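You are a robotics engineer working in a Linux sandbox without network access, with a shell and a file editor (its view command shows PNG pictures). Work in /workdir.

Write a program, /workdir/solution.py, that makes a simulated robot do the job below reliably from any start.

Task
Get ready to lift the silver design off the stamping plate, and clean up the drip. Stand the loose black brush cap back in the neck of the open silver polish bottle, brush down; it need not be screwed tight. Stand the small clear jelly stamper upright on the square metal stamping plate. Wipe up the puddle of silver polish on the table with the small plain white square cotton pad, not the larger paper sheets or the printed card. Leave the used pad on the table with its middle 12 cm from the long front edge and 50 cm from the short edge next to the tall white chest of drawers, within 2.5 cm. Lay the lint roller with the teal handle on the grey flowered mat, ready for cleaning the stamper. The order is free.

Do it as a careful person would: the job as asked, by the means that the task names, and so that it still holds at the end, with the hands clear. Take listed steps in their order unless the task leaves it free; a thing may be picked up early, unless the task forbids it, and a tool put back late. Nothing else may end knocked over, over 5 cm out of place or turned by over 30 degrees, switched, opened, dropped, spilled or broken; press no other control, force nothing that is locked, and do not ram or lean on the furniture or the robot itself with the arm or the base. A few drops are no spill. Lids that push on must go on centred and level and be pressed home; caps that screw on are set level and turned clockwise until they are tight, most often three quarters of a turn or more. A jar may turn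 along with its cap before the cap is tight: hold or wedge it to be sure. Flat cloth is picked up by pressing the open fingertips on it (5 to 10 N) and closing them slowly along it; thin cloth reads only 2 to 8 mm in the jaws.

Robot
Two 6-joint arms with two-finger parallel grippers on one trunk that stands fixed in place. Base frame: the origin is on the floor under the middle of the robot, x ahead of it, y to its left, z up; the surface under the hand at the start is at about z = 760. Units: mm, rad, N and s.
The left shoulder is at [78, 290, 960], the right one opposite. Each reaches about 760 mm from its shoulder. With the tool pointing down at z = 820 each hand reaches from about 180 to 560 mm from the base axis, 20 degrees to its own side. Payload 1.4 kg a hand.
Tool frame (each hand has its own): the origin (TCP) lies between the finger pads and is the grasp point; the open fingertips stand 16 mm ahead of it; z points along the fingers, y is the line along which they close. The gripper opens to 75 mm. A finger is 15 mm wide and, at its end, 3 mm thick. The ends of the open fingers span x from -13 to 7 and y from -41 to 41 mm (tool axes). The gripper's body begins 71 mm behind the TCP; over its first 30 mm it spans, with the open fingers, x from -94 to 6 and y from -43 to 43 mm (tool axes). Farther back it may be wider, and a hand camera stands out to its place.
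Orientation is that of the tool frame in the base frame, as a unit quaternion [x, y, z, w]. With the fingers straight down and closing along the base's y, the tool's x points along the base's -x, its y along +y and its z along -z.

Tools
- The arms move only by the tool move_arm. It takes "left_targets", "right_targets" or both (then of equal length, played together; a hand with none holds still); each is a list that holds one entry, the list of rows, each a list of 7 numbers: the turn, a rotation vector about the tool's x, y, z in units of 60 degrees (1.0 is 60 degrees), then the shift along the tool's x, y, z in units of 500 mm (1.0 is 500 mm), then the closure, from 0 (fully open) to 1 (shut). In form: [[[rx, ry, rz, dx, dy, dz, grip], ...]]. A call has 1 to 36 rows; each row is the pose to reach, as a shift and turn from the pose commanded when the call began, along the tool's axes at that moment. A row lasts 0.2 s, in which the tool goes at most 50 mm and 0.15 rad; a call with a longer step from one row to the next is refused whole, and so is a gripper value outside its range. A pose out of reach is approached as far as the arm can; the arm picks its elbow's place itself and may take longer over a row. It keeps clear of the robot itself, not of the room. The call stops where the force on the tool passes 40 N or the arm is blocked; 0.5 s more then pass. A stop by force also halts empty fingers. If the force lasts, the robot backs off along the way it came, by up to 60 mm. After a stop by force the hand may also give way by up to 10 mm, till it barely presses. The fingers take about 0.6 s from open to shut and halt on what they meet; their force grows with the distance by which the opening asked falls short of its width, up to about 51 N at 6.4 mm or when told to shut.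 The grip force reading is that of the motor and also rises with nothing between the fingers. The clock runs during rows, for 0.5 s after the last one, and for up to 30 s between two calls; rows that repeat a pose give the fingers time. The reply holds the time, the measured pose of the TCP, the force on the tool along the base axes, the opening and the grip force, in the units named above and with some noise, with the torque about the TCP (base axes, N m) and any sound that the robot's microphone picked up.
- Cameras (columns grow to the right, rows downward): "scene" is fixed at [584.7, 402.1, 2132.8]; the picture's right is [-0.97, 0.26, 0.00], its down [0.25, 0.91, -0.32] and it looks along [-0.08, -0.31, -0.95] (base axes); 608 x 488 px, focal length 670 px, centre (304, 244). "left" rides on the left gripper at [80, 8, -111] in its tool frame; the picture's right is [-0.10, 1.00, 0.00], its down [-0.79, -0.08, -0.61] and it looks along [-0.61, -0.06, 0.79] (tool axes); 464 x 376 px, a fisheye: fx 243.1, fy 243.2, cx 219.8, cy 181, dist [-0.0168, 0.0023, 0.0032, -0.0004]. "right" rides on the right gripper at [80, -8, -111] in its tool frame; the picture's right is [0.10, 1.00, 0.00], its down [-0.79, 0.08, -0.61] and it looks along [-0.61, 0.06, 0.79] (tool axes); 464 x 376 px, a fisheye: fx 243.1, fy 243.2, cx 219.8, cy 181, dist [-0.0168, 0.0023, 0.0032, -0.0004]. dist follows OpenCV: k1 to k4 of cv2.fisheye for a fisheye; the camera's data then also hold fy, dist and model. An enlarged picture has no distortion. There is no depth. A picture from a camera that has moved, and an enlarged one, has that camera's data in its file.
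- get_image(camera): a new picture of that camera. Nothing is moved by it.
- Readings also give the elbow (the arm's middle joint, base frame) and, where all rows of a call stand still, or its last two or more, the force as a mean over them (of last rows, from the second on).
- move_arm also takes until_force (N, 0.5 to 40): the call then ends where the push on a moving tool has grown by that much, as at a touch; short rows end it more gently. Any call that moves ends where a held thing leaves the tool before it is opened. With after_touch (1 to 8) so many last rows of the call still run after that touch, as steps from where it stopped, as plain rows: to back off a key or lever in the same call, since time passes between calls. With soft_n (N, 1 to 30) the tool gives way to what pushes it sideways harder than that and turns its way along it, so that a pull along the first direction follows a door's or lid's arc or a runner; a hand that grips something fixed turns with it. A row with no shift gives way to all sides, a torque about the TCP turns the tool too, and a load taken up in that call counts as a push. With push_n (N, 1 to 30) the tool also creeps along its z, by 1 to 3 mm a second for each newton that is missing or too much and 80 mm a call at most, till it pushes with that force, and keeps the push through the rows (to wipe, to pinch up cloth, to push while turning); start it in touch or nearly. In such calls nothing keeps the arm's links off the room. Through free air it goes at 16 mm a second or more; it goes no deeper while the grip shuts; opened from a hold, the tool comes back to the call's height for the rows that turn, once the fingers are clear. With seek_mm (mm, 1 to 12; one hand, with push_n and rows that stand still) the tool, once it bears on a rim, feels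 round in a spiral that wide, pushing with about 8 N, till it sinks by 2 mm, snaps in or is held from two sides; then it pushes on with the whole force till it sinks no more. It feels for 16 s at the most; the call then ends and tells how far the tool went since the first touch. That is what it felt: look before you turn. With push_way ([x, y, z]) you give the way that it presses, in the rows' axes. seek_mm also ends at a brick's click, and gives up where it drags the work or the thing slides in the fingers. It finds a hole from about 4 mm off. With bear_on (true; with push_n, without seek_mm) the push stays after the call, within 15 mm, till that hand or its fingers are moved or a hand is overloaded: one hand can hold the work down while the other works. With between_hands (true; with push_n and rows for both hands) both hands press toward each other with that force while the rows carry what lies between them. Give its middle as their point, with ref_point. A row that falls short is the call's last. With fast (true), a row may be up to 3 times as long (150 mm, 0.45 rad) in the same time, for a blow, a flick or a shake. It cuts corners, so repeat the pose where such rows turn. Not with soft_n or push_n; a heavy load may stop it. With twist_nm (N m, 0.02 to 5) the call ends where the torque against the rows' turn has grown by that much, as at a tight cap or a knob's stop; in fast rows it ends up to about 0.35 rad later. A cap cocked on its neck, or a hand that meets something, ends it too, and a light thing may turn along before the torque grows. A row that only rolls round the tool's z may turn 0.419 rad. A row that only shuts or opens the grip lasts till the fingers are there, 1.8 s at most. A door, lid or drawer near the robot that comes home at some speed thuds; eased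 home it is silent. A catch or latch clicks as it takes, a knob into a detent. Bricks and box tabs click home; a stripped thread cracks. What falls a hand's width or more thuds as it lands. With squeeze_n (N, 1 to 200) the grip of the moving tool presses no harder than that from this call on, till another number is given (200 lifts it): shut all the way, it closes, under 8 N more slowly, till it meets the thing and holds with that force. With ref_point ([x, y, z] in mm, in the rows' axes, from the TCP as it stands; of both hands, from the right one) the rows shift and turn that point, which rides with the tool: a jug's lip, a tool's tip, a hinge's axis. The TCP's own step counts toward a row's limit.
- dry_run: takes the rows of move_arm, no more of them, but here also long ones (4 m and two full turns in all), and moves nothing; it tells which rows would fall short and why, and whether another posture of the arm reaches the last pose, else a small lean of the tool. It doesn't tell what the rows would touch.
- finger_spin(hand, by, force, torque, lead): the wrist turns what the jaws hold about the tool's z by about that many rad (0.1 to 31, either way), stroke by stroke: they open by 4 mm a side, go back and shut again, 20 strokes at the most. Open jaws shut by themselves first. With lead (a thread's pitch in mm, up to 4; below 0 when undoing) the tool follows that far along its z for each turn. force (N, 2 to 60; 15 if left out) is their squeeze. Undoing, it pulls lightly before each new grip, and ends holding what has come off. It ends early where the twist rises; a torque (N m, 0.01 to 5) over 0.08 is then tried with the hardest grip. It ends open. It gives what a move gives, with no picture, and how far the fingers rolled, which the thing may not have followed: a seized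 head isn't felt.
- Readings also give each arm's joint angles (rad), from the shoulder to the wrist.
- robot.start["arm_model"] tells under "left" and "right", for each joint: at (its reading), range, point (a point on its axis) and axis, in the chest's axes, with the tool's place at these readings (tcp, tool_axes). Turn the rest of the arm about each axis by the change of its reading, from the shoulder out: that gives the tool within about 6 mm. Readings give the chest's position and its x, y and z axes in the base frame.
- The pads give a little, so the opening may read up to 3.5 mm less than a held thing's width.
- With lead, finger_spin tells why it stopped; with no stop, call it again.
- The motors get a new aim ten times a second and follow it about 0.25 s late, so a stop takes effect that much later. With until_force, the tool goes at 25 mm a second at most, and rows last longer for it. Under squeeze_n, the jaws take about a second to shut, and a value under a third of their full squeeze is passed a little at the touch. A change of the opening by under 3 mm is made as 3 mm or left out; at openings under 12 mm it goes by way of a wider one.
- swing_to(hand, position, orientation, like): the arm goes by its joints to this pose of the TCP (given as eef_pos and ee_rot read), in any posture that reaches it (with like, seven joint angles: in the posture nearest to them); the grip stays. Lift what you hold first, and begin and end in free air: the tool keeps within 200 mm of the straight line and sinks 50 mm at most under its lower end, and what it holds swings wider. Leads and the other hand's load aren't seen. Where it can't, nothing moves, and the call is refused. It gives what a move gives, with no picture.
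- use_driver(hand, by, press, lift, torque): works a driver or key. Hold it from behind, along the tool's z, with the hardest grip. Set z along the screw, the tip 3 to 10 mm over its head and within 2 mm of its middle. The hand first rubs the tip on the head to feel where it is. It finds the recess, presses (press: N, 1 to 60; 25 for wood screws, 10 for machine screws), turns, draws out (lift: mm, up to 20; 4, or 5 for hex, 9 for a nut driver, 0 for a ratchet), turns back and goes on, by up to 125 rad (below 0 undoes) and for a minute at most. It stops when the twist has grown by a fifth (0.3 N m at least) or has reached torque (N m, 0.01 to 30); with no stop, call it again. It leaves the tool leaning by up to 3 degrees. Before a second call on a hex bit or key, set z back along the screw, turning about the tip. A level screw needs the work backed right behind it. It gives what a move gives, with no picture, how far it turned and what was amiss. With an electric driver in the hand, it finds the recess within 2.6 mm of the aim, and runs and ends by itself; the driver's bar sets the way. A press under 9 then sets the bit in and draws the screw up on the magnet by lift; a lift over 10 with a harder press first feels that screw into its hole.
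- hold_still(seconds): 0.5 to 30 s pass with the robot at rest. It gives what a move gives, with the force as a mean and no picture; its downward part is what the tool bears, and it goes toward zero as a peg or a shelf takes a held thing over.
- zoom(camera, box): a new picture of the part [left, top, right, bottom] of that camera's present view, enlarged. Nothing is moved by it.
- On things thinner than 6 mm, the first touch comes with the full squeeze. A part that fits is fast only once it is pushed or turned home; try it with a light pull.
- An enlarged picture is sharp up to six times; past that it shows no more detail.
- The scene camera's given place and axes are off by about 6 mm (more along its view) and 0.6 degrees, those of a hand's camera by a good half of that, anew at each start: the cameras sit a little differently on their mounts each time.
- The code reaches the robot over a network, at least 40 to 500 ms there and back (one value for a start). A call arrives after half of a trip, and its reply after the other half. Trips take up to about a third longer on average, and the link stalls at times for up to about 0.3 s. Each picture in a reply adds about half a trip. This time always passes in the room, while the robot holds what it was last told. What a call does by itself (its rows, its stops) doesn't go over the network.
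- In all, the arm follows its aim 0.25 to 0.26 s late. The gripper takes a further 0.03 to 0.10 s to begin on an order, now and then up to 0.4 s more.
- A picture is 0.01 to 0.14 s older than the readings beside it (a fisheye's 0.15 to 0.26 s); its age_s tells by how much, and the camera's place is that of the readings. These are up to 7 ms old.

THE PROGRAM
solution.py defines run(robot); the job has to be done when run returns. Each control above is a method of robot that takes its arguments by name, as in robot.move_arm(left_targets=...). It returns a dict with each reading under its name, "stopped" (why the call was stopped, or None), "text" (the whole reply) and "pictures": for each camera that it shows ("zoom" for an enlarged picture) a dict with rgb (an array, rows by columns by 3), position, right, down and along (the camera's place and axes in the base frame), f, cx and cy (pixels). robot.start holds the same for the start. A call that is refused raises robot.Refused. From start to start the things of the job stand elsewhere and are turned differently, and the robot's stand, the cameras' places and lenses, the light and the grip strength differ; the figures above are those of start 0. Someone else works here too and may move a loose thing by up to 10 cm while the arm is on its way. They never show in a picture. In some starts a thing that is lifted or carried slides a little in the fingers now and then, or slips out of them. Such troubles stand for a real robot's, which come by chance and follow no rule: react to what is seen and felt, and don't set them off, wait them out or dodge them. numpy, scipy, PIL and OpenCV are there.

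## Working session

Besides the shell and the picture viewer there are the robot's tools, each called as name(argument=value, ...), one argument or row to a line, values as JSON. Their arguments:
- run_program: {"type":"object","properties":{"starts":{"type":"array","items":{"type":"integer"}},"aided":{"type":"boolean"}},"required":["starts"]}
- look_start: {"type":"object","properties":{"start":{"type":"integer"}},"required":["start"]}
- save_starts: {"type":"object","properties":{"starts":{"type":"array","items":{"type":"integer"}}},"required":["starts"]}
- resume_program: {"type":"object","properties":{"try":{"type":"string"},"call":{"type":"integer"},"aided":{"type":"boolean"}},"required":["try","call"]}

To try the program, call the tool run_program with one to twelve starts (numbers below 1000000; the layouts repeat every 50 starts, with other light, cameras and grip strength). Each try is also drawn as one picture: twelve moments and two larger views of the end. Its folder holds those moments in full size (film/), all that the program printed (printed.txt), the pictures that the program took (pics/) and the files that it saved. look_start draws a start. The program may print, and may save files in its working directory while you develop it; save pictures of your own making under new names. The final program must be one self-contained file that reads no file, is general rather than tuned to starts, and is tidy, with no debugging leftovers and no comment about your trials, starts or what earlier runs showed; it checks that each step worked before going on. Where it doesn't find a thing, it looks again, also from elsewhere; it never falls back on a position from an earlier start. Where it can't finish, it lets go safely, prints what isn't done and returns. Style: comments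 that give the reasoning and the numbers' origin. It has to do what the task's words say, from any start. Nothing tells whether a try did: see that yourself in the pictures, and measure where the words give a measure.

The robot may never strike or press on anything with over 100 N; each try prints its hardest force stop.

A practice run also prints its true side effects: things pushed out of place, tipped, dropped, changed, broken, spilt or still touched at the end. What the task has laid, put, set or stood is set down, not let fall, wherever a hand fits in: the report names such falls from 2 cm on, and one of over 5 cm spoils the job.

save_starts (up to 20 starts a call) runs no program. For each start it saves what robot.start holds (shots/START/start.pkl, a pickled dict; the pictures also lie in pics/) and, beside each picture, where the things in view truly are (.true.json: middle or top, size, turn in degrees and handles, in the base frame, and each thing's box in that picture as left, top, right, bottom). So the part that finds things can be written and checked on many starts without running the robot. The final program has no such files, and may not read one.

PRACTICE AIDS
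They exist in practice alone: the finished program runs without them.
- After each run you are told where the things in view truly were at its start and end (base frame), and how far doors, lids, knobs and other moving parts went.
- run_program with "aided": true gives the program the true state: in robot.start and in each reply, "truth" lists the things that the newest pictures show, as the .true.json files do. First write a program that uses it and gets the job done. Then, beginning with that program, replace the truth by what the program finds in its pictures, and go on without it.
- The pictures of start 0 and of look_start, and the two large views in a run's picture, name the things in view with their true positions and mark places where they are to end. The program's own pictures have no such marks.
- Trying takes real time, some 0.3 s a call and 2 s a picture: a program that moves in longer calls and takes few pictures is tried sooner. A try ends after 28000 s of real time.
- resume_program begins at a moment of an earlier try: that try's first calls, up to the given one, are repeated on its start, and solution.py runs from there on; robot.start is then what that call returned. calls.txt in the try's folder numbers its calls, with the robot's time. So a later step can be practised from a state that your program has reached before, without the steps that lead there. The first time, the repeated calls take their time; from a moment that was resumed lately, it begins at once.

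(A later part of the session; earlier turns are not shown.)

```bash
cd /workdir && cat src/d_plan.py src/e_things.py
```

```text
# ---------------------------------------------------------------- planning

def hand_shape(arm, opening):
    """The hand as balls (x, y, z, radius) in tool axes; from its description and side views."""
    balls = []
    for z, back, thick in ((15.5, -9, 3), (9, -14, 3.5), (2, -19, 4.5), (-6, -25, 6), (-14, -30, 9.5),
                           (-23, -37, 13), (-33, -47, 17.5), (-45, -63, 23), (-57, -86, 28)):
        for x in np.linspace(6.5, back, int((6.5 - back) / 10) + 2):
            for y in (opening / 2, opening / 2 + thick):
                balls += [(x, y, z, 0), (x, -y, z, 0)]
    for x in np.linspace(-2, -89, 6):
        for y in np.linspace(-1, 1, 6):
            balls += [(x, y * max(38, opening / 2 + 21), -69, 9), (x, y * 38, -86, 9)]
    balls += [(-44, 0, -110, 34), (-44, 0, -135, 34), (-44, 0, -165, 40), (-44, 0, -200, 40), (-85, 0, -103, 16)]
    x, y, z = arm.mount[0]
    balls += [(rod, y, z - 12, 7) for rod in range(-10, 80, 10)] + [(x + 7.5, y, z - 10, 18)]
    return np.array(balls, float)


# An obstacle is a pair: a function that gives the level distance of points from it, and its top.
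TABLE = (lambda points: np.zeros(points.shape[:-1]), MAT_Z)


def block(x, radius, top, half=(0, 0), ahead=0.0):
    """An obstacle at a thing's place: a rectangle, so far ahead along its heading, with a rim."""
    R = turn(2, x[2] if len(x) > 2 else 0.0)[:2, :2]

    def distance(points):
        local = (points[..., :2] - x[:2]) @ R - [ahead, 0]
        return np.linalg.norm(np.maximum(np.abs(local) - half, 0), axis=-1) - radius

    return distance, top


def robot_stand(facing):
    """The plate that bears the robot's arms; it may jut over the table."""
    return block(np.array([0, 0, facing]), 0, 863, (122, 420), 47)


def clearance(balls, p, R, obstacles):
    """For each pose, the least gap between balls that ride with it and the obstacles."""
    points = p[:, None] + balls[:, :3] @ R.transpose(0, 2, 1)
    radii = np.broadcast_to(balls[:, 3], points.shape[:2])
    gaps = np.full(radii.shape, 40.0)
    for distance, top in obstacles:
        low = points[..., 2] - radii < top + 40
        gap = np.hypot(np.maximum(distance(points[low]), 0), np.maximum(points[low][:, 2] - top, 0)) - radii[low]
        gaps[low] = np.minimum(gaps[low], gap)
    return gaps.min(1)


def raised(arm, p, height, plumb=10.0):
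    """A place over p: straight up at first, then also a little nearer, for the reach's sake."""
    return p + height * UP - 0.25 * max(height - plumb, 0) * unit((p - arm.shoulder) * [1, 1, 0])


def stretch(arm, p, R, plumb=10.0):
    """How near poses and the way down to them are to the arm's limits; infinite beyond them."""
    cost = 0.0
    for place in (p, raised(arm, p, max(45, plumb), plumb)):
        q, spare = arm.solve(place, R)
        room = np.minimum(q - LOW, HIGH - q).min(-1)
        near = 2 * np.exp(-np.abs(spare) / 8) + np.exp(-np.abs(room) / 0.06)
        cost = cost + np.where((spare > 5) & (room > 0.02), near, np.inf)
    return cost


def crowding(arm, p, R, opening, obstacles, plumb=10.0):
    """How near the hand comes to things, at poses and on the way down; infinite where it touches."""
    balls = hand_shape(arm, opening)
    gaps = [clearance(balls, raised(arm, p, height, plumb), R, obstacles) for height in (0, 12, 28)]
    gap = np.min(gaps + [clearance(balls[balls[:, 2] < -20], p, R, [TABLE])], 0)
    return np.where(gap > 1.5, 3 * np.exp(-np.abs(gap) / 5), np.inf)


def cheapest(cost, further):
    """The least of cost + further(indices) and its index; further is slow, and never below 0."""
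    order = np.argsort(cost)[:min(np.isfinite(cost).sum(), 12000)]
    best = (np.inf, 0)
    for first in range(0, len(order), 400):
        part = order[first:first + 400]
        if cost[part[0]] > best[0]:
            break
        total = cost[part] + further(part)
        best = min(best, (total.min(), part[total.argmin()]))
    return best


def grasp_axes(axis, across, pitch, roll):
    """Tool axes for holding a rod: the fingers close across it and point pitch off its axis.

    They come from the side opposite to across, rolled about the axis; the hand's body lies over
    the end to which the axis points, its camera over the other.
    """
    inward = np.cos(roll)[:, None] * across + np.sin(roll)[:, None] * np.cross(axis, across)
    z = np.cos(pitch)[:, None] * axis + np.sin(pitch)[:, None] * inward
    x = np.cos(pitch)[:, None] * inward - np.sin(pitch)[:, None] * axis
    return np.stack([x, np.cross(z, x), z], -1)


# ---------------------------------------------------------------- the things' shapes

def lifted(x, z):
    return np.stack([x[..., 0], x[..., 1], z + 0 * x[..., 0]], -1)


class Shape:
    """A kind of thing, known by its outline. Its place is x, y and, unless it is round, a heading.

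    The least scores lie between those of the real thing and of the best look-alike on this table.
    """

    headings = ()

    def __init__(self, name, least, least_close):
        self.name, self.least, self.least_close = name, least, least_close

    def blocks(self, x):
        return []

    def fit(self, view, x, reach, edges=None):
        """The place within reach mm of x that fits a view best, and its score."""
        size = np.linalg.norm(lifted(x, MAT_Z) - view.C) / view.f[0]  # mm a pixel
        scale = np.array([1, 1, 1 / self.radius])[:len(x)]
        coarse = max(0.8, reach / 8)
        for blur, step, halvings in ((max(coarse / size, 1.2), coarse, 0), (1.3, coarse / 2, 2)):
            seen = edges or Edges(view, blur)
            x, score = search(lambda x: seen.score(self.lines(x, view.C)), x,
                              np.minimum(reach, [99, 99, 6 * step][:len(x)]) * scale, step * scale, halvings)
            reach = 2 * step
        return x, score

    def find(self, plan, count=8, expected=None):
        """The likeliest places in a plan, with their scores, the best first.

        Where a hand has just left the thing, a fainter outline will do: the soaked pad is as dull
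        as the table, and the plate's pattern shines through the stamper.
        """
        best, which = np.full_like(plan.relief, -9), np.zeros(plan.relief.shape, np.uint8)
        for index, scan in enumerate(self.scans(plan)):
            which[scan > best] = index
            best = np.maximum(best, scan)
        cue = self.cue(plan)
        if expected is not None:
            cue += self.least / 2 * (np.linalg.norm(plan.points[..., :2] - expected[:2], axis=-1) < 15)
        scores, found = best + cue, []
        for _ in range(count):
            row, column = k = np.unravel_index(scores.argmax(), scores.shape)
            cv2.circle(scores, (int(column), int(row)), int(6 / plan.step), -9.0, -1)
            start = np.append(plan.points[k][:2], self.headings[which[k]:][:1])
            x, score = self.fit(plan.view, start, 0.8, plan)
            found.append((x, self.judge(plan, x, score + cue[k])))
        return sorted(found, key=lambda f: -f[1])

    def scans(self, plan):
        return (plan.scan(self.lines(np.array([0, 0, angle]), 1e4 * UP)) for angle in self.headings)

    def cue(self, plan):
        """A map of what speaks against a place apart from its outline; 0 where nothing does."""
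        return np.zeros_like(plan.relief)

    def judge(self, plan, x, score):
        return score


class Upright(Shape):
    """A round thing that stands; its rings are (radius, z)."""

    def __init__(self, name, least, least_close, rings, tiers):
        super().__init__(name, least, least_close)
        self.rings, self.tiers = rings, tiers
        self.radius = max(radius for radius, _ in rings)

    def blocks(self, x):
        return [block(x, radius, top) for radius, top in self.tiers]

    def lines(self, x, eye):
        return [arc(lifted(x, z), UP, radius, eye) for radius, z in self.rings]

    def scans(self, plan):
        return [np.mean([plan.scan([ring]) for ring in self.lines(np.zeros(2), np.array([1.0, 0, 1e4]))], 0)]


class Stamper(Upright):
    WAIST = np.interp(np.linspace(0, 5, 21), range(6), [14.7, 14.2, 13.8, 14.2, 15.1, 15.9])[:, None]

    def lines(self, x, eye):
        """A hand camera looks at it slantwise, and so also sees its waist."""
        waist = flanks(lifted(x, 766.0), lifted(x, 796.0), self.WAIST, eye, len(self.WAIST))
        return super().lines(x, eye) + waist * bool(eye[2] < 1500)

    def cue(self, plan):
        """Its rings are faint, but its head is milky: nothing in it is as dark as the bare mat."""
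        darkest = cv2.erode(plan.blurred(plan.relief, 1.0), disc(10 / plan.step))
        return plan.overhead(np.clip(darkest, 0, 0.2), 812.0) - 0.2


class Glass(Shape):
    """The open bottle as a hand camera sees it, slantwise; arcs are (radius, z, first and last angle, points)."""

    radius = 13.75

    def __init__(self, least_close, arcs):
        super().__init__("the open bottle", None, least_close)
        self.arcs = arcs

    def lines(self, x, eye):
        return [arc(lifted(x, z), UP, radius, eye, *span) for radius, z, *span in self.arcs]


class UnderCap(Glass):
    """What the cap and the fingers leave in sight of it: arcs that face the picture's lower edge."""

    def __init__(self, view):
        super().__init__(0.29, [(5.9, 805.7, -1.1, 1.1, 9), (5.9, 798.2, -1.1, 1.1, 9), (12.1, 789.5, -1, 1, 21),
                                (13.5, 761.7, -1, 1, 17)])
        self.down = at_height(view.R[:, 1], 0)

    def lines(self, x, eye):
        return super().lines(x, eye + 300 * self.down)


class Square(Shape):
    headings = np.radians(np.arange(0, 90, 3.0))

    def __init__(self, name, least, least_close, side, z):
        super().__init__(name, least, least_close)
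        self.radius, self.z = side / 2, z

    def lines(self, x, eye):
        out = [heading(x[..., 2] + k * np.pi / 2)[..., None, :] * self.radius for k in range(5)]
        middle = lifted(x, self.z)[..., None, :]
        return [middle + out[k] + np.linspace(-0.9, 0.9, 21)[:, None] * out[k + 1] for k in range(4)]


class Plate(Square):
    def cue(self, plan):
        """A sheet's corner has two of its sides, but is plain; the plate is etched all over, or mirrors a lamp."""
        detail = np.abs(plan.blurred(plan.relief, 0.4) - plan.blurred(plan.relief, 1.0))
        detail += plan.view.rgb.min(2) > 240
        busy = np.minimum(plan.blurred(np.minimum(detail, 0.04), 3) / 0.02, 1)
        return 0.8 * (plan.blurred(busy, 12) - 1)

    def judge(self, plan, x, score):
        """It may be as grey as the mat; still its tint differs by 2 per cent along all four sides."""
        middle, rgb = lifted(x, self.z), plan.blurred(plan.view.rgb, 0.6)
        sides = np.array(self.lines(x, plan.view.C)) - middle
        inside, outside = (np.percentile(plan.view.sample(middle + k * sides, rgb), 25, axis=1) for k in (0.92, 1.1))
        step = np.log((inside + 12) / (outside + 12))
        step -= 0.9 * step.mean(1, keepdims=True)  # shadows and the mat's flowers make steps of brightness
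        return score - 0.25 * max(1 - np.linalg.norm(step, axis=1).min() / 0.02, 0)


CAP_RADIUS, CAP_LENGTH, BRUSH_END = 8.15, 32.0, 61.0  # the last counts from the cap's top


def cap_lines(top, axis, eye):
    """The outline of the cap and its stem; axis points from its top to the brush."""
    mouth = top + CAP_LENGTH * axis
    return [*flanks(top, mouth, CAP_RADIUS, eye, 17), arc(top + 0.8 * axis, axis, 8.0, eye, 1.2, 5.08, 11),
            arc(mouth, axis, CAP_RADIUS, eye, -1.3, 1.3, 11), *flanks(mouth + 3 * axis, mouth + 16 * axis, 2.0, eye, 6)]


class LyingCap(Shape):
    """Its place is that of the middle of its body, which is black and has no pattern."""

    headings = np.radians(np.arange(0, 360, 6.0))
    radius, z = CAP_LENGTH / 2, MAT_Z + 9

    def lines(self, x, eye):
        axis = heading(x[..., 2])
        return cap_lines(lifted(x, self.z) - self.radius * axis, axis, eye)

    def blocks(self, x):
        return [block(x, 0, self.z + CAP_RADIUS, (self.radius, CAP_RADIUS))]

    def cue(self, plan):
        dark = plan.blurred(plan.relief < -0.35, 4)
        return plan.overhead(np.minimum(dark, 0.6), self.z) - 0.6

    def judge(self, plan, x, score):
        along = plan.along(grid(lifted(x, self.z + 3), (13, 6), 1.0, x[2]).transpose(1, 0, 2))
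        return score + along.mean() + 2 * np.minimum(along, 0).mean()  # its shading runs lengthwise

    def stem(self, plan, x):
        """Over 1.5 where a bright strip with two clear edges goes on from the body; elsewhere mostly under 0.7."""
        strip = grid(lifted(x, self.z) + 25 * heading(x[2]), (7, 4), 0.5, x[2]).transpose(1, 0, 2)
        edges = plan.along(strip).mean(1)
        bright = np.percentile(plan.view.sample(strip, plan.relief), 15, axis=1)
        return edges[:8].max() + edges[9:].max() + bright[4:13].max()

    def find(self, plan, count=8, expected=None):
        """Its body fits either way round, so the stem decides."""
        found = [(way, score + 0.1 * self.stem(plan, way))
                 for x, score in super().find(plan, count, expected) for way in (x, x + [0, 0, np.pi])]
        return sorted(found, key=lambda f: -f[1])


class Roller(Shape):
    """Its heading points from the handle to the roll; its place is where the two meet."""

    radius, z = 106.5, TABLE_Z + 23
    ROLL_RADIUS, ROLL_END = 23.0, 103.0
    HANDLE = ((-104, 7.0), (-88, 11.0), (-60, 10.4), (-14, 7.6))  # place along it, radius

    def lines(self, x, eye):
        middle, axis = lifted(x, self.z), heading(x[..., 2])
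        side = unit(np.cross(axis, eye - middle))[..., None, :]
        places = np.linspace(-104, -14, 25)[:, None]
        spine = middle[..., None, :] + places * axis[..., None, :]
        radii = np.interp(places, *zip(*self.HANDLE))
        ends = [middle + s * axis for s in (2.0, self.ROLL_END)]
        return [spine + radii * side, spine - radii * side, arc(middle - 106 * axis, axis, 5.5, eye, 1.6, 4.7, 5),
                *flanks(*ends, self.ROLL_RADIUS, eye, 13),
                *(arc(end, axis, self.ROLL_RADIUS, eye, -1.3, 1.3, 15) for end in ends)]

    def blocks(self, x):
        return [block(x, 0, self.z + 23, (56, self.ROLL_RADIUS), 50), block(x, 0, self.z + 11, (53, 11), -53)]

    def find(self, plan, count=8, expected=None):
        """Tries each long teal patch as the handle, either way round."""
        hue, saturation, _ = cv2.split(cv2.cvtColor(cv2.GaussianBlur(plan.view.rgb, (0, 0), 1), cv2.COLOR_RGB2HSV))
        teal = plan.overhead(np.uint8((np.abs(hue - 94.0) < 14) & (saturation > 75)), self.z)
        labels, count = ndimage.label(broad(teal, 3 / plan.step))
        found = []
        for label in range(1, count + 1):
            xy = plan.points[labels == label][:, :2]
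            _, spread, (along, _) = np.linalg.svd(xy - xy.mean(0), full_matrices=False)
            length, width = np.sqrt(12 / len(xy)) * spread
            if 70 < length < 135 and 12 < width < 32:
                for axis in (along, -along):
                    start = xy.mean(0) + axis * ((xy - xy.mean(0)) @ axis).min() + self.radius * axis
                    found.append(self.fit(plan.view, np.append(start, np.arctan2(axis[1], axis[0])), 8))
        return sorted(found, key=lambda f: -f[1])


NECK_Z, SEATED_Z = 808.5, 834.2  # the bottle's rim, and the top of the cap in its place
STRAIGHT = 6.0  # the cap's top is nearer than this to the bottle's axis only in its place
RIM, BODY = [(4.125, NECK_Z), (5.625, NECK_Z)], [(12.75, 787), (13.75, 762.25)]
# The rim, the thread, the lower end of the bore, the polish, the shoulder and the foot.
NECK = Glass(0.33, RIM + [(5.9, 805.7, -2.2, 2.2, 24), (4.0, 797.4, 1.9, 4.4, 14), (12.1, 789.5),
                          (13.6, 791.5, 1.4, 4.9, 19), (13.5, 761.7, -1.2, 1.2, 17)])
BOTTLE = Upright("the open bottle", 0.42, 0.3, RIM + BODY, [(14, 795), (7, NECK_Z)])
CAPPED = Upright("the capped bottle", 0.42, 0.3, [(8.0, SEATED_Z - 0.8)] + BODY, [(14, 795), (8.2, SEATED_Z)])
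STAMPER = Stamper("the stamper", 0.22, 0.23, [(14.9, 761.5), (16.7, 799.5), (16.6, 804.25), (13.1, 816)], [(17, 819)])
NAIL_STAND = Upright("a nail stand", 0.42, 0.3, [(15.85, 762), (11.25, 762)], [(17, 796)])
PLATE = Plate("the plate", 0.28, 0.18, 59.4, MAT_Z + 1)
PAD = Square("the cotton pad", 0.6, 0.12, 55, TABLE_Z + 2)
CAP = LyingCap("the brush cap", 0.68, 0.25)
ROLLER = Roller("the lint roller", 0.55, 0.25)
```

```bash
cd /workdir && cat src/f_survey.py src/c_arm.py
```

```text
# ---------------------------------------------------------------- the table as a whole

class Survey:
    """What the scene camera shows while the arms are parked.

    left tells where things were last left, and stands where the nail stands were at the last look.
    """

    def __init__(self, mat, robot_stand, left, stands):
        self.mat, self.robot_stand = mat, robot_stand
        mat.refresh()
        self.half = np.abs(mat.outline() - mat.centre).max(0)[:2]
        self.near = Plan(mat.views, mat.centre, self.half, 0.4, 25)
        middle, half = at_height(mat.centre + [-130, 40, 0], TABLE_Z), (320, 500)
        self.wide = Plan(mat.scene.cover(corners(middle, half), 0.9), middle, half, 1.0)
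        self.places, self.left = {}, left
        for shape in (BOTTLE, CAPPED, PLATE, CAP, STAMPER):
            self.seek(shape, self.near)
        for shape in (ROLLER, PAD):
            self.seek(shape, self.wide)
        self.stands = self._stands(stands)
        self.clutter = self._clutter()

    def __getitem__(self, shape):
        return self.places.get(shape)

    def candidates(self, shape, plan):
        """The places in a plan at which a thing may be, with their scores, the best first."""
        found = shape.find(plan, 16, self.left.get(shape))
        if shape is STAMPER:  # the rings of stands and bottles are like its own, but far clearer
            rings = [ring for rival in (NAIL_STAND, BOTTLE, CAPPED) for ring in rival.find(plan, 16)]
            found = [(x, score) for x, score in found
                     if all(np.linalg.norm(x - place) > 26 or rival < max(0.45, 1.3 * score) for place, rival in rings)]
        return [(x, score) for x, score in found if self._credible(shape, x)]

    def seek(self, shape, plan):
        """Notes the place at which a plan shows a thing, if it does."""
        for x, score in self.candidates(shape, plan)[:1]:
            if score > shape.least:
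                self.places[shape] = x

    def _credible(self, shape, x):
        if shape is CAPPED:  # the other bottles have caps, too
            return self[BOTTLE] is None and CAPPED in self.left and np.linalg.norm(x - self.left[CAPPED]) < 110
        if shape is CAP:
            return self[CAPPED] is None
        if shape is PLATE:  # a corner of the mat has two of its sides
            return self.on_mat(lifted(x, MAT_Z), 36)
        return shape is not PAD or not self.on_mat(lifted(x, MAT_Z), 0)  # the sheets lie on the mat

    def _stands(self, earlier):
        """Those in sight, and those that a fallen roller may hide."""
        roller = [] if self[ROLLER] is None else ROLLER.blocks(self[ROLLER])
        hidden = [x for x in earlier if any(distance(x) < 25 for distance, _ in roller)]
        others, stands = [x for x in (self[BOTTLE], self[CAPPED], self[STAMPER]) if x is not None], []
        for x in [x for x, score in NAIL_STAND.find(self.near) if score > NAIL_STAND.least] + hidden:
            if all(np.linalg.norm(x - other) > 29 for other in others + stands):  # nearer, it is the same ring
                stands.append(x)
        return stands

    def on_mat(self, points, margin):
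        return (np.abs(self.mat.local(points)) < MAT_HALF - margin).all(-1)

    def around(self):
        """A sharp plan that also takes in the table round the mat."""
        return Plan(self.mat.scene.cover(self.mat.outline(125), 0.4), self.mat.centre, self.half + 125, 0.4)

    def obstacles(self, without=None):
        things = [(shape, x) for shape, x in self.places.items() if shape is not without]
        things += [(NAIL_STAND, x) for x in self.stands]
        return [part for shape, x in things for part in shape.blocks(x)] + self.clutter + [self.robot_stand]

    def _clutter(self):
        """Whatever has sharp edges beside and behind the mat, taken as tall as it might be for its width."""
        plan = self.wide
        shade = np.log(plan.view.rgb + 12.0)
        sharp = np.linalg.norm(plan.blurred(shade, 0.9) - plan.blurred(shade, 2.5), axis=2) > 0.04
        sharp &= ndimage.minimum_filter(plan.seen, 15) & ~self.on_mat(plan.points, -9)
        sharp &= self.mat.local(plan.points)[..., 0] > -MAT_HALF[0] - 10
        for shape, x in self.places.items():
            for distance, _ in shape.blocks(x):
                sharp &= distance(plan.points) > 20
        found = []
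        for gap, width, height in ((3, 4, 15), (8, 22, 72), (3, 58, 180)):  # pens, polish bottles, jars
            mask = ndimage.binary_fill_holes(cv2.morphologyEx(np.uint8(broad(sharp, 1)), cv2.MORPH_CLOSE, disc(gap)))
            mask &= ~self.on_mat(plan.points, -9)
            found.append((plan.distance_to(broad(mask, width / 2)), TABLE_Z + height))
        return found

    def bare_mat(self, without):
        """A function that tells how far points lie inside the part of the mat on which nothing else is."""
        plan = self.near
        shade, mat = np.log(grey(plan.view.rgb) + 12), self.on_mat(plan.points, 0) & plan.seen
        pale = np.maximum(plan.relief, shade - np.percentile(shade[mat], 30) - 0.25)
        taken = broad(plan.blurred(pale, 1.0) > 0.3, 14 / plan.step) | ~mat  # sheets and cards
        things = self.obstacles(without)
        if self[PLATE] is not None:
            things.append(block(self[PLATE], 0, MAT_Z, (30, 30)))
        for distance, _ in things:
            taken |= distance(plan.points) < 1
        inside = plan.distance_to(taken)
        return lambda points: inside(points) * self.on_mat(points, 0)

    def puddles(self, plan):
        """The patches of polish on the bare table, as their points in a plan of 1 mm, the largest first.

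        Silver is hardly darker than the table, but bluer by about 8 per cent, also in a shadow.
        The film that wiping leaves is bluer by 4 at the most.
        """
        shade = np.log(plan.view.rgb + 12.0)
        tint = plan.blurred(shade[..., 2] - shade[..., 0], 1.5)
        tint -= cv2.resize(ndimage.median_filter(tint[::5, ::5], 19), tuple(plan.view.size))
        before_mat = -MAT_HALF[0] - self.mat.local(plan.points)[..., 0]
        bare = ndimage.minimum_filter(plan.seen, 15) & (before_mat > 10) & (before_mat < 215)  # within the table
        things = self.obstacles() + ([] if self[PAD] is None else [block(self[PAD], 0, TABLE_Z, (27, 27))])
        for distance, _ in things:
            bare &= distance(plan.points) > 5
        distance, top = self.robot_stand  # it is bluish, too, and may be in the line of sight
        bare &= distance(plan.view.C + (plan.points - plan.view.C) / plan.zoom(top)) > 20
        bluish = np.uint8(broad((tint > 0.03) & bare, 2))
        labels, _ = ndimage.label(cv2.morphologyEx(bluish, cv2.MORPH_CLOSE, disc(8)))  # a shadow can split it
        found = []
        for label, box in enumerate(ndimage.find_objects(labels), 1):
            around = tuple(slice(max(side.start - 8, 0), side.stop + 8) for side in box)
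            patch = labels[around] == label
            plain = np.abs(plan.relief[around][cv2.dilate(np.uint8(patch), disc(7)) > 0]) < 0.4
            blue = tint[around][patch]
            if (blue > 0.045).sum() > 40 and blue.max() < 0.2 and max(patch.shape) < 120 and plain.mean() > 0.95:
                found.append(plan.points[around][patch])
        return sorted(found, key=len, reverse=True)


def table_edge(view, start, out, half, least):
    """A point of the table's edge and its outward direction, if so many mm of it are seen; else None.

    It is sought along rays from start outward, up to half to either side. The wooden floor beyond
    the edge is far redder than the table; a shadow's edge makes no such step.
    """
    side, offsets, reach = np.cross(UP, out), np.arange(-half, half + 1, 2.0), np.arange(360.0)
    points = start + offsets[:, None, None] * side + reach[:, None] * out
    shade = np.log(view.sample(points) + 12.0)
    step = ndimage.gaussian_filter(shade[..., 0] - shade[..., 2], (0.7, 3), order=(0, 1))
    step *= ndimage.minimum_filter1d(view.inset(points) > 0, 17, axis=1)
    first = (step > 0.015).argmax(1)
    k, rise = peak(np.where(np.abs(reach - first[:, None] - 5) <= 8, step, 0))
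    offsets, k = offsets[rise > 0.02], k[rise > 0.02]
    places, slopes = combinations(reach, np.linspace(-0.1, 0.1, 41))
    votes = np.abs(k - places[:, None] - slopes[:, None] * offsets) < 2
    good = votes[votes.sum(1).argmax()]
    if 2 * good.sum() < least:
        return None
    slope, place = np.polyfit(offsets[good], k[good], 1)
    middle = offsets[good].mean()
    return start + middle * side + (place + slope * middle) * out, unit(out - slope * side)


# ---------------------------------------------------------------- arms

# Joint ranges and link lengths as robot.start["arm_model"] gives them (its third joint is fixed).
LOW = np.array([-2.583, -1.536, 0.035, -1.536, 0.035, -2.059])
HIGH = np.array([3.019, 2.059, 3.054, 1.536, 3.107, 2.059])
UPPER_ARM, FOREARM, FOREARM_BEND = 264.0, np.hypot(60, 245), np.arctan2(60, 245)
WRIST_TO_TCP = np.array([44.0, 0.0, 166.3])
OPEN = 75.0
# A finger's outline as its camera sees it, in tool axes, with y counted from the pad.
FINGER = np.array([(-29, 0, -14), (-20.5, 0, 0), (-8, 0, 15.5), (6.5, 0, 15.5), (6.5, 1.9, 15.8), (6.5, 2.3, 15.2),
                   (6.5, 4.3, 4), (6.5, 6.4, -8), (6.5, 7.8, -16)])


class Arm:
    """One arm. Poses given to it and by it are true ones, as the hand camera sees them on the mat.

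    The readings differ from the truth mostly by a fixed offset of each joint. These offsets are
    fitted to all sightings so far; what is left of the last sighting is applied near to it.
    """

    # Expected sizes of: joint offsets, the shoulder's place, the links' sag.
    PRIOR = np.array([0.04] * 6 + [8.0] * 3 + [0.015] * 2)

    def __init__(self, robot, side):
        self.robot, self.side = robot, side
        self.sign = 1.0 if side == "right" else -1.0
        self.reply = robot.start
        self.face(0.0)
        self.closure = 0.0
        self.mat = None
        self.errors = np.zeros(len(self.PRIOR))
        self.sightings = []
        self.rest = None
        self.lens = View(robot.start["pictures"][side])
        p, R = np.array(self.reply[side + "_eef_pos"]), Rotation.from_quat(self.reply[side + "_ee_rot"]).as_matrix()
        self.mount = R.T @ (self.lens.C - p), R.T @ self.lens.R

    # -- readings and kinematics

    def face(self, facing):
        self.facing, self.shoulder = facing, turn(2, facing) @ [60.0, -300.0 * self.sign, 960.0]
        self.anchor()

    def joints(self):
        return np.delete(self.reply[self.side + "_joint angles"], 2)

    def width(self):
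        return self.reply[self.side + "_width"]

    def range(self, x):
        """The level distance of places from the shoulder."""
        return np.linalg.norm(x[..., :2] - self.shoulder[:2], axis=-1)

    def links(self, q):
        """Shoulder, elbow, both wrist points, and the tool's place and axes, for joint angles."""
        R = turn(2, self.facing + self.sign * q[..., 0])
        points = [self.shoulder + R @ [20.0, 0, 0]]
        for joint, link in ((1, [0, 0, UPPER_ARM]), (2, [-60.0, 0, 245]), (3, [0, 0, 74.0])):
            R = R @ turn(1, q[..., joint])
            points.append(points[-1] + R @ link)
        R = R @ turn(0, self.sign * (q[..., 4] - np.pi / 2)) @ turn(2, self.sign * q[..., 5])
        return (*points, points[-1] + R @ WRIST_TO_TCP, R)

    def forward(self, q):
        return self.links(q)[4:]

    def inverse(self, p, R):
        """Joint angles (elbow up) for tool poses, and by how much the arm could stretch farther."""
        x, z = R[..., 0], R[..., 2]
        wrist = p - R @ WRIST_TO_TCP - self.shoulder
        azimuth = np.arctan2(wrist[..., 1], wrist[..., 0])
        out, side = heading(azimuth), heading(azimuth + np.pi / 2)
        pitch = np.arctan2((z * out).sum(-1), z[..., 2]) % (2 * np.pi)
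        r = (wrist * out).sum(-1) - 20 - 74 * np.sin(pitch)
        h = wrist[..., 2] - 74 * np.cos(pitch)
        span = np.hypot(r, h)
        bend = np.arccos(np.clip((span ** 2 - UPPER_ARM ** 2 - FOREARM ** 2) / (2 * UPPER_ARM * FOREARM), -1, 1))
        lift = np.arctan2(r, h) - np.arctan2(FOREARM * np.sin(bend), UPPER_ARM + FOREARM * np.cos(bend))
        x0 = np.cos(pitch)[..., None] * out - np.sin(pitch)[..., None] * UP
        roll = np.arctan2((x * np.cross(z, x0)).sum(-1), (x * x0).sum(-1))
        yaw = -np.arcsin(np.clip((z * side).sum(-1), -1, 1))
        elbow = bend + FOREARM_BEND
        base = (azimuth - self.facing + np.pi) % (2 * np.pi) - np.pi
        q = [self.sign * base, lift, elbow, pitch - lift - elbow, np.pi / 2 + self.sign * yaw, self.sign * roll]
        return np.stack(q, -1), UPPER_ARM + FOREARM - span

    def _offsets(self, q, errors):
        sag = np.zeros_like(q)
        forearm = np.sin(q[..., 1] + q[..., 2] - FOREARM_BEND)
        sag[..., 1] = errors[9] * (np.sin(q[..., 1]) + forearm / 2)
        sag[..., 2] = errors[10] * forearm
        return errors[:6] + sag

    def _modelled(self, q, errors):
        p, R = self.forward(q + self._offsets(q, errors))
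        return p + errors[6:9], R

    def _leftover(self, q):
        if self.rest is None:
            return np.zeros(6)
        near, rest = self.rest
        return np.exp(-np.sum((q - near) ** 2, -1) / 0.25)[..., None] * rest

    def true_pose(self, q):
        p, R = self._modelled(q, self.errors)
        rest = self._leftover(q)
        return p + rest[..., :3], spin(rest[..., 3:]) @ R

    def pose(self):
        return self.true_pose(self.joints())

    def solve(self, p, R):
        """The joint readings at which the tool truly has a pose, and the reach to spare."""
        p = p - self.errors[6:9]
        q, _ = self.inverse(p, R)
        rest = self._leftover(q - self._offsets(q, self.errors))
        q, spare = self.inverse(p - rest[..., :3], spin(-rest[..., 3:]) @ R)
        q = q - self._offsets(q, self.errors)
        bend = q[..., 2] - FOREARM_BEND  # the controller, too, must take the elbow for bent
        return q, np.minimum(spare, (UPPER_ARM + FOREARM) * bend * np.abs(bend) / 8)

    def toward(self, p, lean, roll=0.0):
        """Joint angles with the fingers leaning outward at a place, or as near to it as the arm gets."""
        out = unit((p - self.shoulder) * [1, 1, 0])
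        R = leaning(np.arctan2(out[1], out[0]), lean) @ turn(2, roll)
        q, spare = self.solve(p - np.arange(0, 400, 10)[:, None] * out, R)
        return q[np.argmax(spare > 6)]

    # -- the hand camera

    def _camera(self, p, R):
        return p + R @ self.mount[0], R @ self.mount[1]

    def find_fingers(self):
        """Corrects the camera's place on the hand by the outlines of the open fingers."""
        p, R = self.pose()
        view = self.enlarged(p + np.array([[6, 39, 15], [6, -39, 15]]) @ R.T, 14).placed(*self.mount)
        finger = polyline(FINGER, 4) + [0, self.width() / 2, 0]
        offset = np.zeros(3)
        for blur, reach, step, halvings in ((3, 12, 1, 0), (1.2, 1, 0.25, 1)):
            edges = Edges(view, blur)
            offset, score = search(lambda v: edges.score([v[:, None] + finger * [1, s, 1] for s in (1, -1)]),
                                   offset, [reach] * 3, [step] * 3, halvings)
        if score > 0.55:
            self.mount = self.mount[0] - offset, self.mount[1]
        return score > 0.55

    def camera(self):
        return self.lens.placed(*self._camera(*self.pose()))

    def picture(self):
        picture = self.robot.get_image(camera=self.side)["pictures"][self.side]
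        return View(picture).placed(*self._camera(*self.pose()))

    def enlarged(self, points, margin=8):
        """An enlarged picture of the part of the view that holds the points."""
        camera = self.camera()
        uv = camera.pixels(points)
        half = max((np.ptp(uv, axis=0) / 2).max() + margin, 40)
        middle = (uv.min(0) + uv.max(0)) / 2
        box = np.concatenate([np.maximum(middle - half, 0), np.minimum(middle + half, camera.size)])
        if (box[2:] - box[:2]).min() < 20:
            raise Trouble("the place to look at is out of the hand camera's view")
        view = View(self.robot.zoom(camera=self.side, box=box.tolist())["pictures"]["zoom"])
        return view.placed(camera.C, camera.R)

    def locate(self):
        """Finds the hand's true pose over the mat. Returns the picture, or None if it did not."""
        self.reply = self.robot.hold_still(seconds=0.5)
        picture = self.picture()
        view = self.mat.locate(picture, 12) if self.sightings else None
        view = view or self.mat.locate(picture, 36)  # 6 degrees and 20 mm at the worst
        if view is None:
            return None
        q = self.joints()
        self.sightings = [s for s in self.sightings if np.abs(s[0] - q).max() > 0.04] + [(q, view.C, view.R)]
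        qs, Cs, Rs = map(np.array, zip(*self.sightings))

        def misses(errors):  # the joints' play is about 1.5 mm and 0.3 degrees
            C, R = self._camera(*self._modelled(qs, errors))
            turns = rotvec(R @ Rs.transpose(0, 2, 1))
            return np.concatenate([(C - Cs).ravel() / 1.5, turns.ravel() / 0.005, errors / self.PRIOR])

        self.errors = least_squares(misses, self.errors, x_scale=self.PRIOR, loss="soft_l1", f_scale=2).x
        R = view.R @ self.mount[1].T
        p_model, R_model = self._modelled(q, self.errors)
        self.rest = q, np.concatenate([view.C - R @ self.mount[0] - p_model, rotvec(R @ R_model.T)])
        return view

    # -- motion

    def anchor(self):
        """Counts the aim, which the readings do not tell, from where the arm now rests."""
        self.aim = self.forward(self.joints())

    def droop(self):
        """How far the tool hangs below its aim."""
        return self.aim[0][2] - self.forward(self.joints())[0][2]

    def play(self, poses, opening=None, **options):
        """Sends poses (as the readings count them), a row each."""
        if opening is not None:
            self.closure = float(np.clip(1 - opening / OPEN, 0, 1))
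        for first in range(0, len(poses), 36):
            p0, R0 = self.aim
            part = poses[first:first + 36]
            rows = [[*(rotvec(R0.T @ R) / (np.pi / 3)), *(R0.T @ (p - p0) / 500), self.closure] for p, R in part]
            self.reply = self.robot.move_arm(**{self.side + "_targets": [np.array(rows).tolist()]}, **options)
            self.aim = part[-1]
            if self.reply["stopped"] or "out of reach" in self.reply["text"]:
                self.anchor()
                raise Trouble(f"the {self.side} arm was stopped: {self.reply['stopped'] or 'out of reach'}")

    @staticmethod
    def feasible(stations):
        """The elbow stays bent, 5 mm short of full reach, where the controller is still steady.

        Shoulder and wrist make up for that, so that only reach is lost.
        """
        stations = np.asarray(stations)
        lacking = np.maximum(FOREARM_BEND + 0.28 - stations[..., 2:3], 0)
        return np.clip(stations + lacking * [0, -0.5, 1, -0.5, 0, 0], LOW + 0.005, HIGH - 0.005)

    def rows(self, stations, step):
        """Poses along straight lines in joint space, from the present aim through the stations."""
        poses, q0 = [], self.inverse(*self.aim)[0]
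        for q1 in stations:
            p, R = self.forward(np.linspace(q0, q1, 21))
            longest = max(np.linalg.norm(np.diff(p, axis=0), axis=1).max() / step,
                          np.linalg.norm(rotvec(R[1:] @ R[:-1].transpose(0, 2, 1)), axis=1).max() / 0.13)
            count = max(1, int(np.ceil(20 * longest)))
            poses += zip(*self.forward(np.linspace(q0, q1, count + 1)[1:]))
            q0 = q1
        return poses

    def swing(self, stations, step=40, opening=None):
        """A move through free air that ends with a dying wiggle.

        The wiggle frees the joints of their friction's lag (up to 10 mm), so that the arm rests
        where it is aimed.
        """
        stations, wiggle = self.feasible(stations), np.array([1, 1, -1, 1.5, 1.5, 1.5]) * 0.014
        ending = [np.clip(stations[-1] + a * wiggle, LOW, HIGH) for a in (1, -0.8, 0.6, -0.4, 0.2, 0)]
        self.play(self.rows(stations, step) + [self.forward(q) for q in ending], opening)
        self.anchor()

    def glide(self, stops, step=2.5, R=None, **options):
        """Goes through true places near by, at step mm a row, and turns to R if that is far off.

        The aim keeps the lead that it has on the tool, so the joints' friction costs nothing as long
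        as they keep their direction. A turn reverses some of them, and spoils the place by 2 mm.
        """
        p, axes = self.pose()
        turning = rotvec((axes if R is None else R) @ axes.T)
        turning *= np.linalg.norm(turning) > 0.035
        path = np.vstack([p, stops])
        lengths = np.linalg.norm(np.diff(path, axis=0, prepend=path[:1]), axis=1).cumsum()
        parts = np.linspace(0, 1, int(max(lengths[-1] / step, np.linalg.norm(turning) / 0.03)) + 2)
        points = np.stack([np.interp(parts * lengths[-1], lengths, c) for c in path.T], 1)
        q, _ = self.solve(points, spin(parts[:, None] * turning) @ axes)
        self.play(list(zip(*self.forward(self.feasible(self.inverse(*self.aim)[0] + q[1:] - q[0])))), **options)

    def approach(self, p, R):
        self.glide(p, R=R)
        self.locate()

    def nudge(self, target, point=np.zeros(3)):
        """Takes a point of the tool (in its axes) to a place near by; returns how it is seen to miss.

        Only the base, the shoulder and the wrist's pitch move, which hardly turns the tool. The
        elbow's friction would swallow 2 degrees at each change of direction.
        """
        steps = np.eye(6)[[0, 1, 3]]
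        p, R = self.true_pose(self.joints() + 1e-3 * np.vstack([np.zeros(6), steps]))
        places = p + R @ point
        change = 1e-3 * np.linalg.solve((places[1:] - places[0]).T, target - places[0]) @ steps
        self.play(self.rows([self.feasible(self.inverse(*self.aim)[0] + change)], 2.5))
        self.locate()
        p, R = self.pose()
        return p + R @ point - target

    def settle(self, p, within, tries=3):
        """Nudges the hand to a place, till it is seen within so many mm of it, level and in height."""
        for _ in range(tries):
            miss = self.nudge(p)
            if np.linalg.norm(miss[:2]) < within[0] and abs(miss[2]) < within[1]:
                return
        if np.linalg.norm(miss) > 7:
            raise Trouble(f"the {self.side} hand does not get to where it is sent")

    def rise(self, height):
        """The aim goes 8 mm farther than the tool is to, for the play of the joints as they reverse."""
        p = self.pose()[0]
        self.glide([raised(self, p, h) + 8 * UP for h in (10, height)], 6)

    def withdraw(self):
        """Goes up, as far as it can reach, and parks."""
        p, R = self.pose()
        with contextlib.suppress(Trouble):
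            self.rise(50)
        with contextlib.suppress(Trouble):
            self.swing([self.solve(raised(self, p, 130), R)[0]])
        self.park()

    def jaws(self, opening, **options):
        self.play([self.aim] * 3, opening, **options)
        return self.width()

    def aside(self, x, y, azimuth):
        """Joint angles for a high place, fingers down; x ahead of the robot, y and azimuth to the arm's side."""
        p = turn(2, self.facing) @ [x, -y * self.sign, 1005.0]
        return self.inverse(p, leaning(self.facing - azimuth * self.sign, 0.0))[0]

    def park(self):
        """Goes where the arm hides nothing from the scene camera."""
        thrice(lambda: self.swing([self.aside(300, 400, 0.5), self.aside(130, 490, 1.22)]))
```

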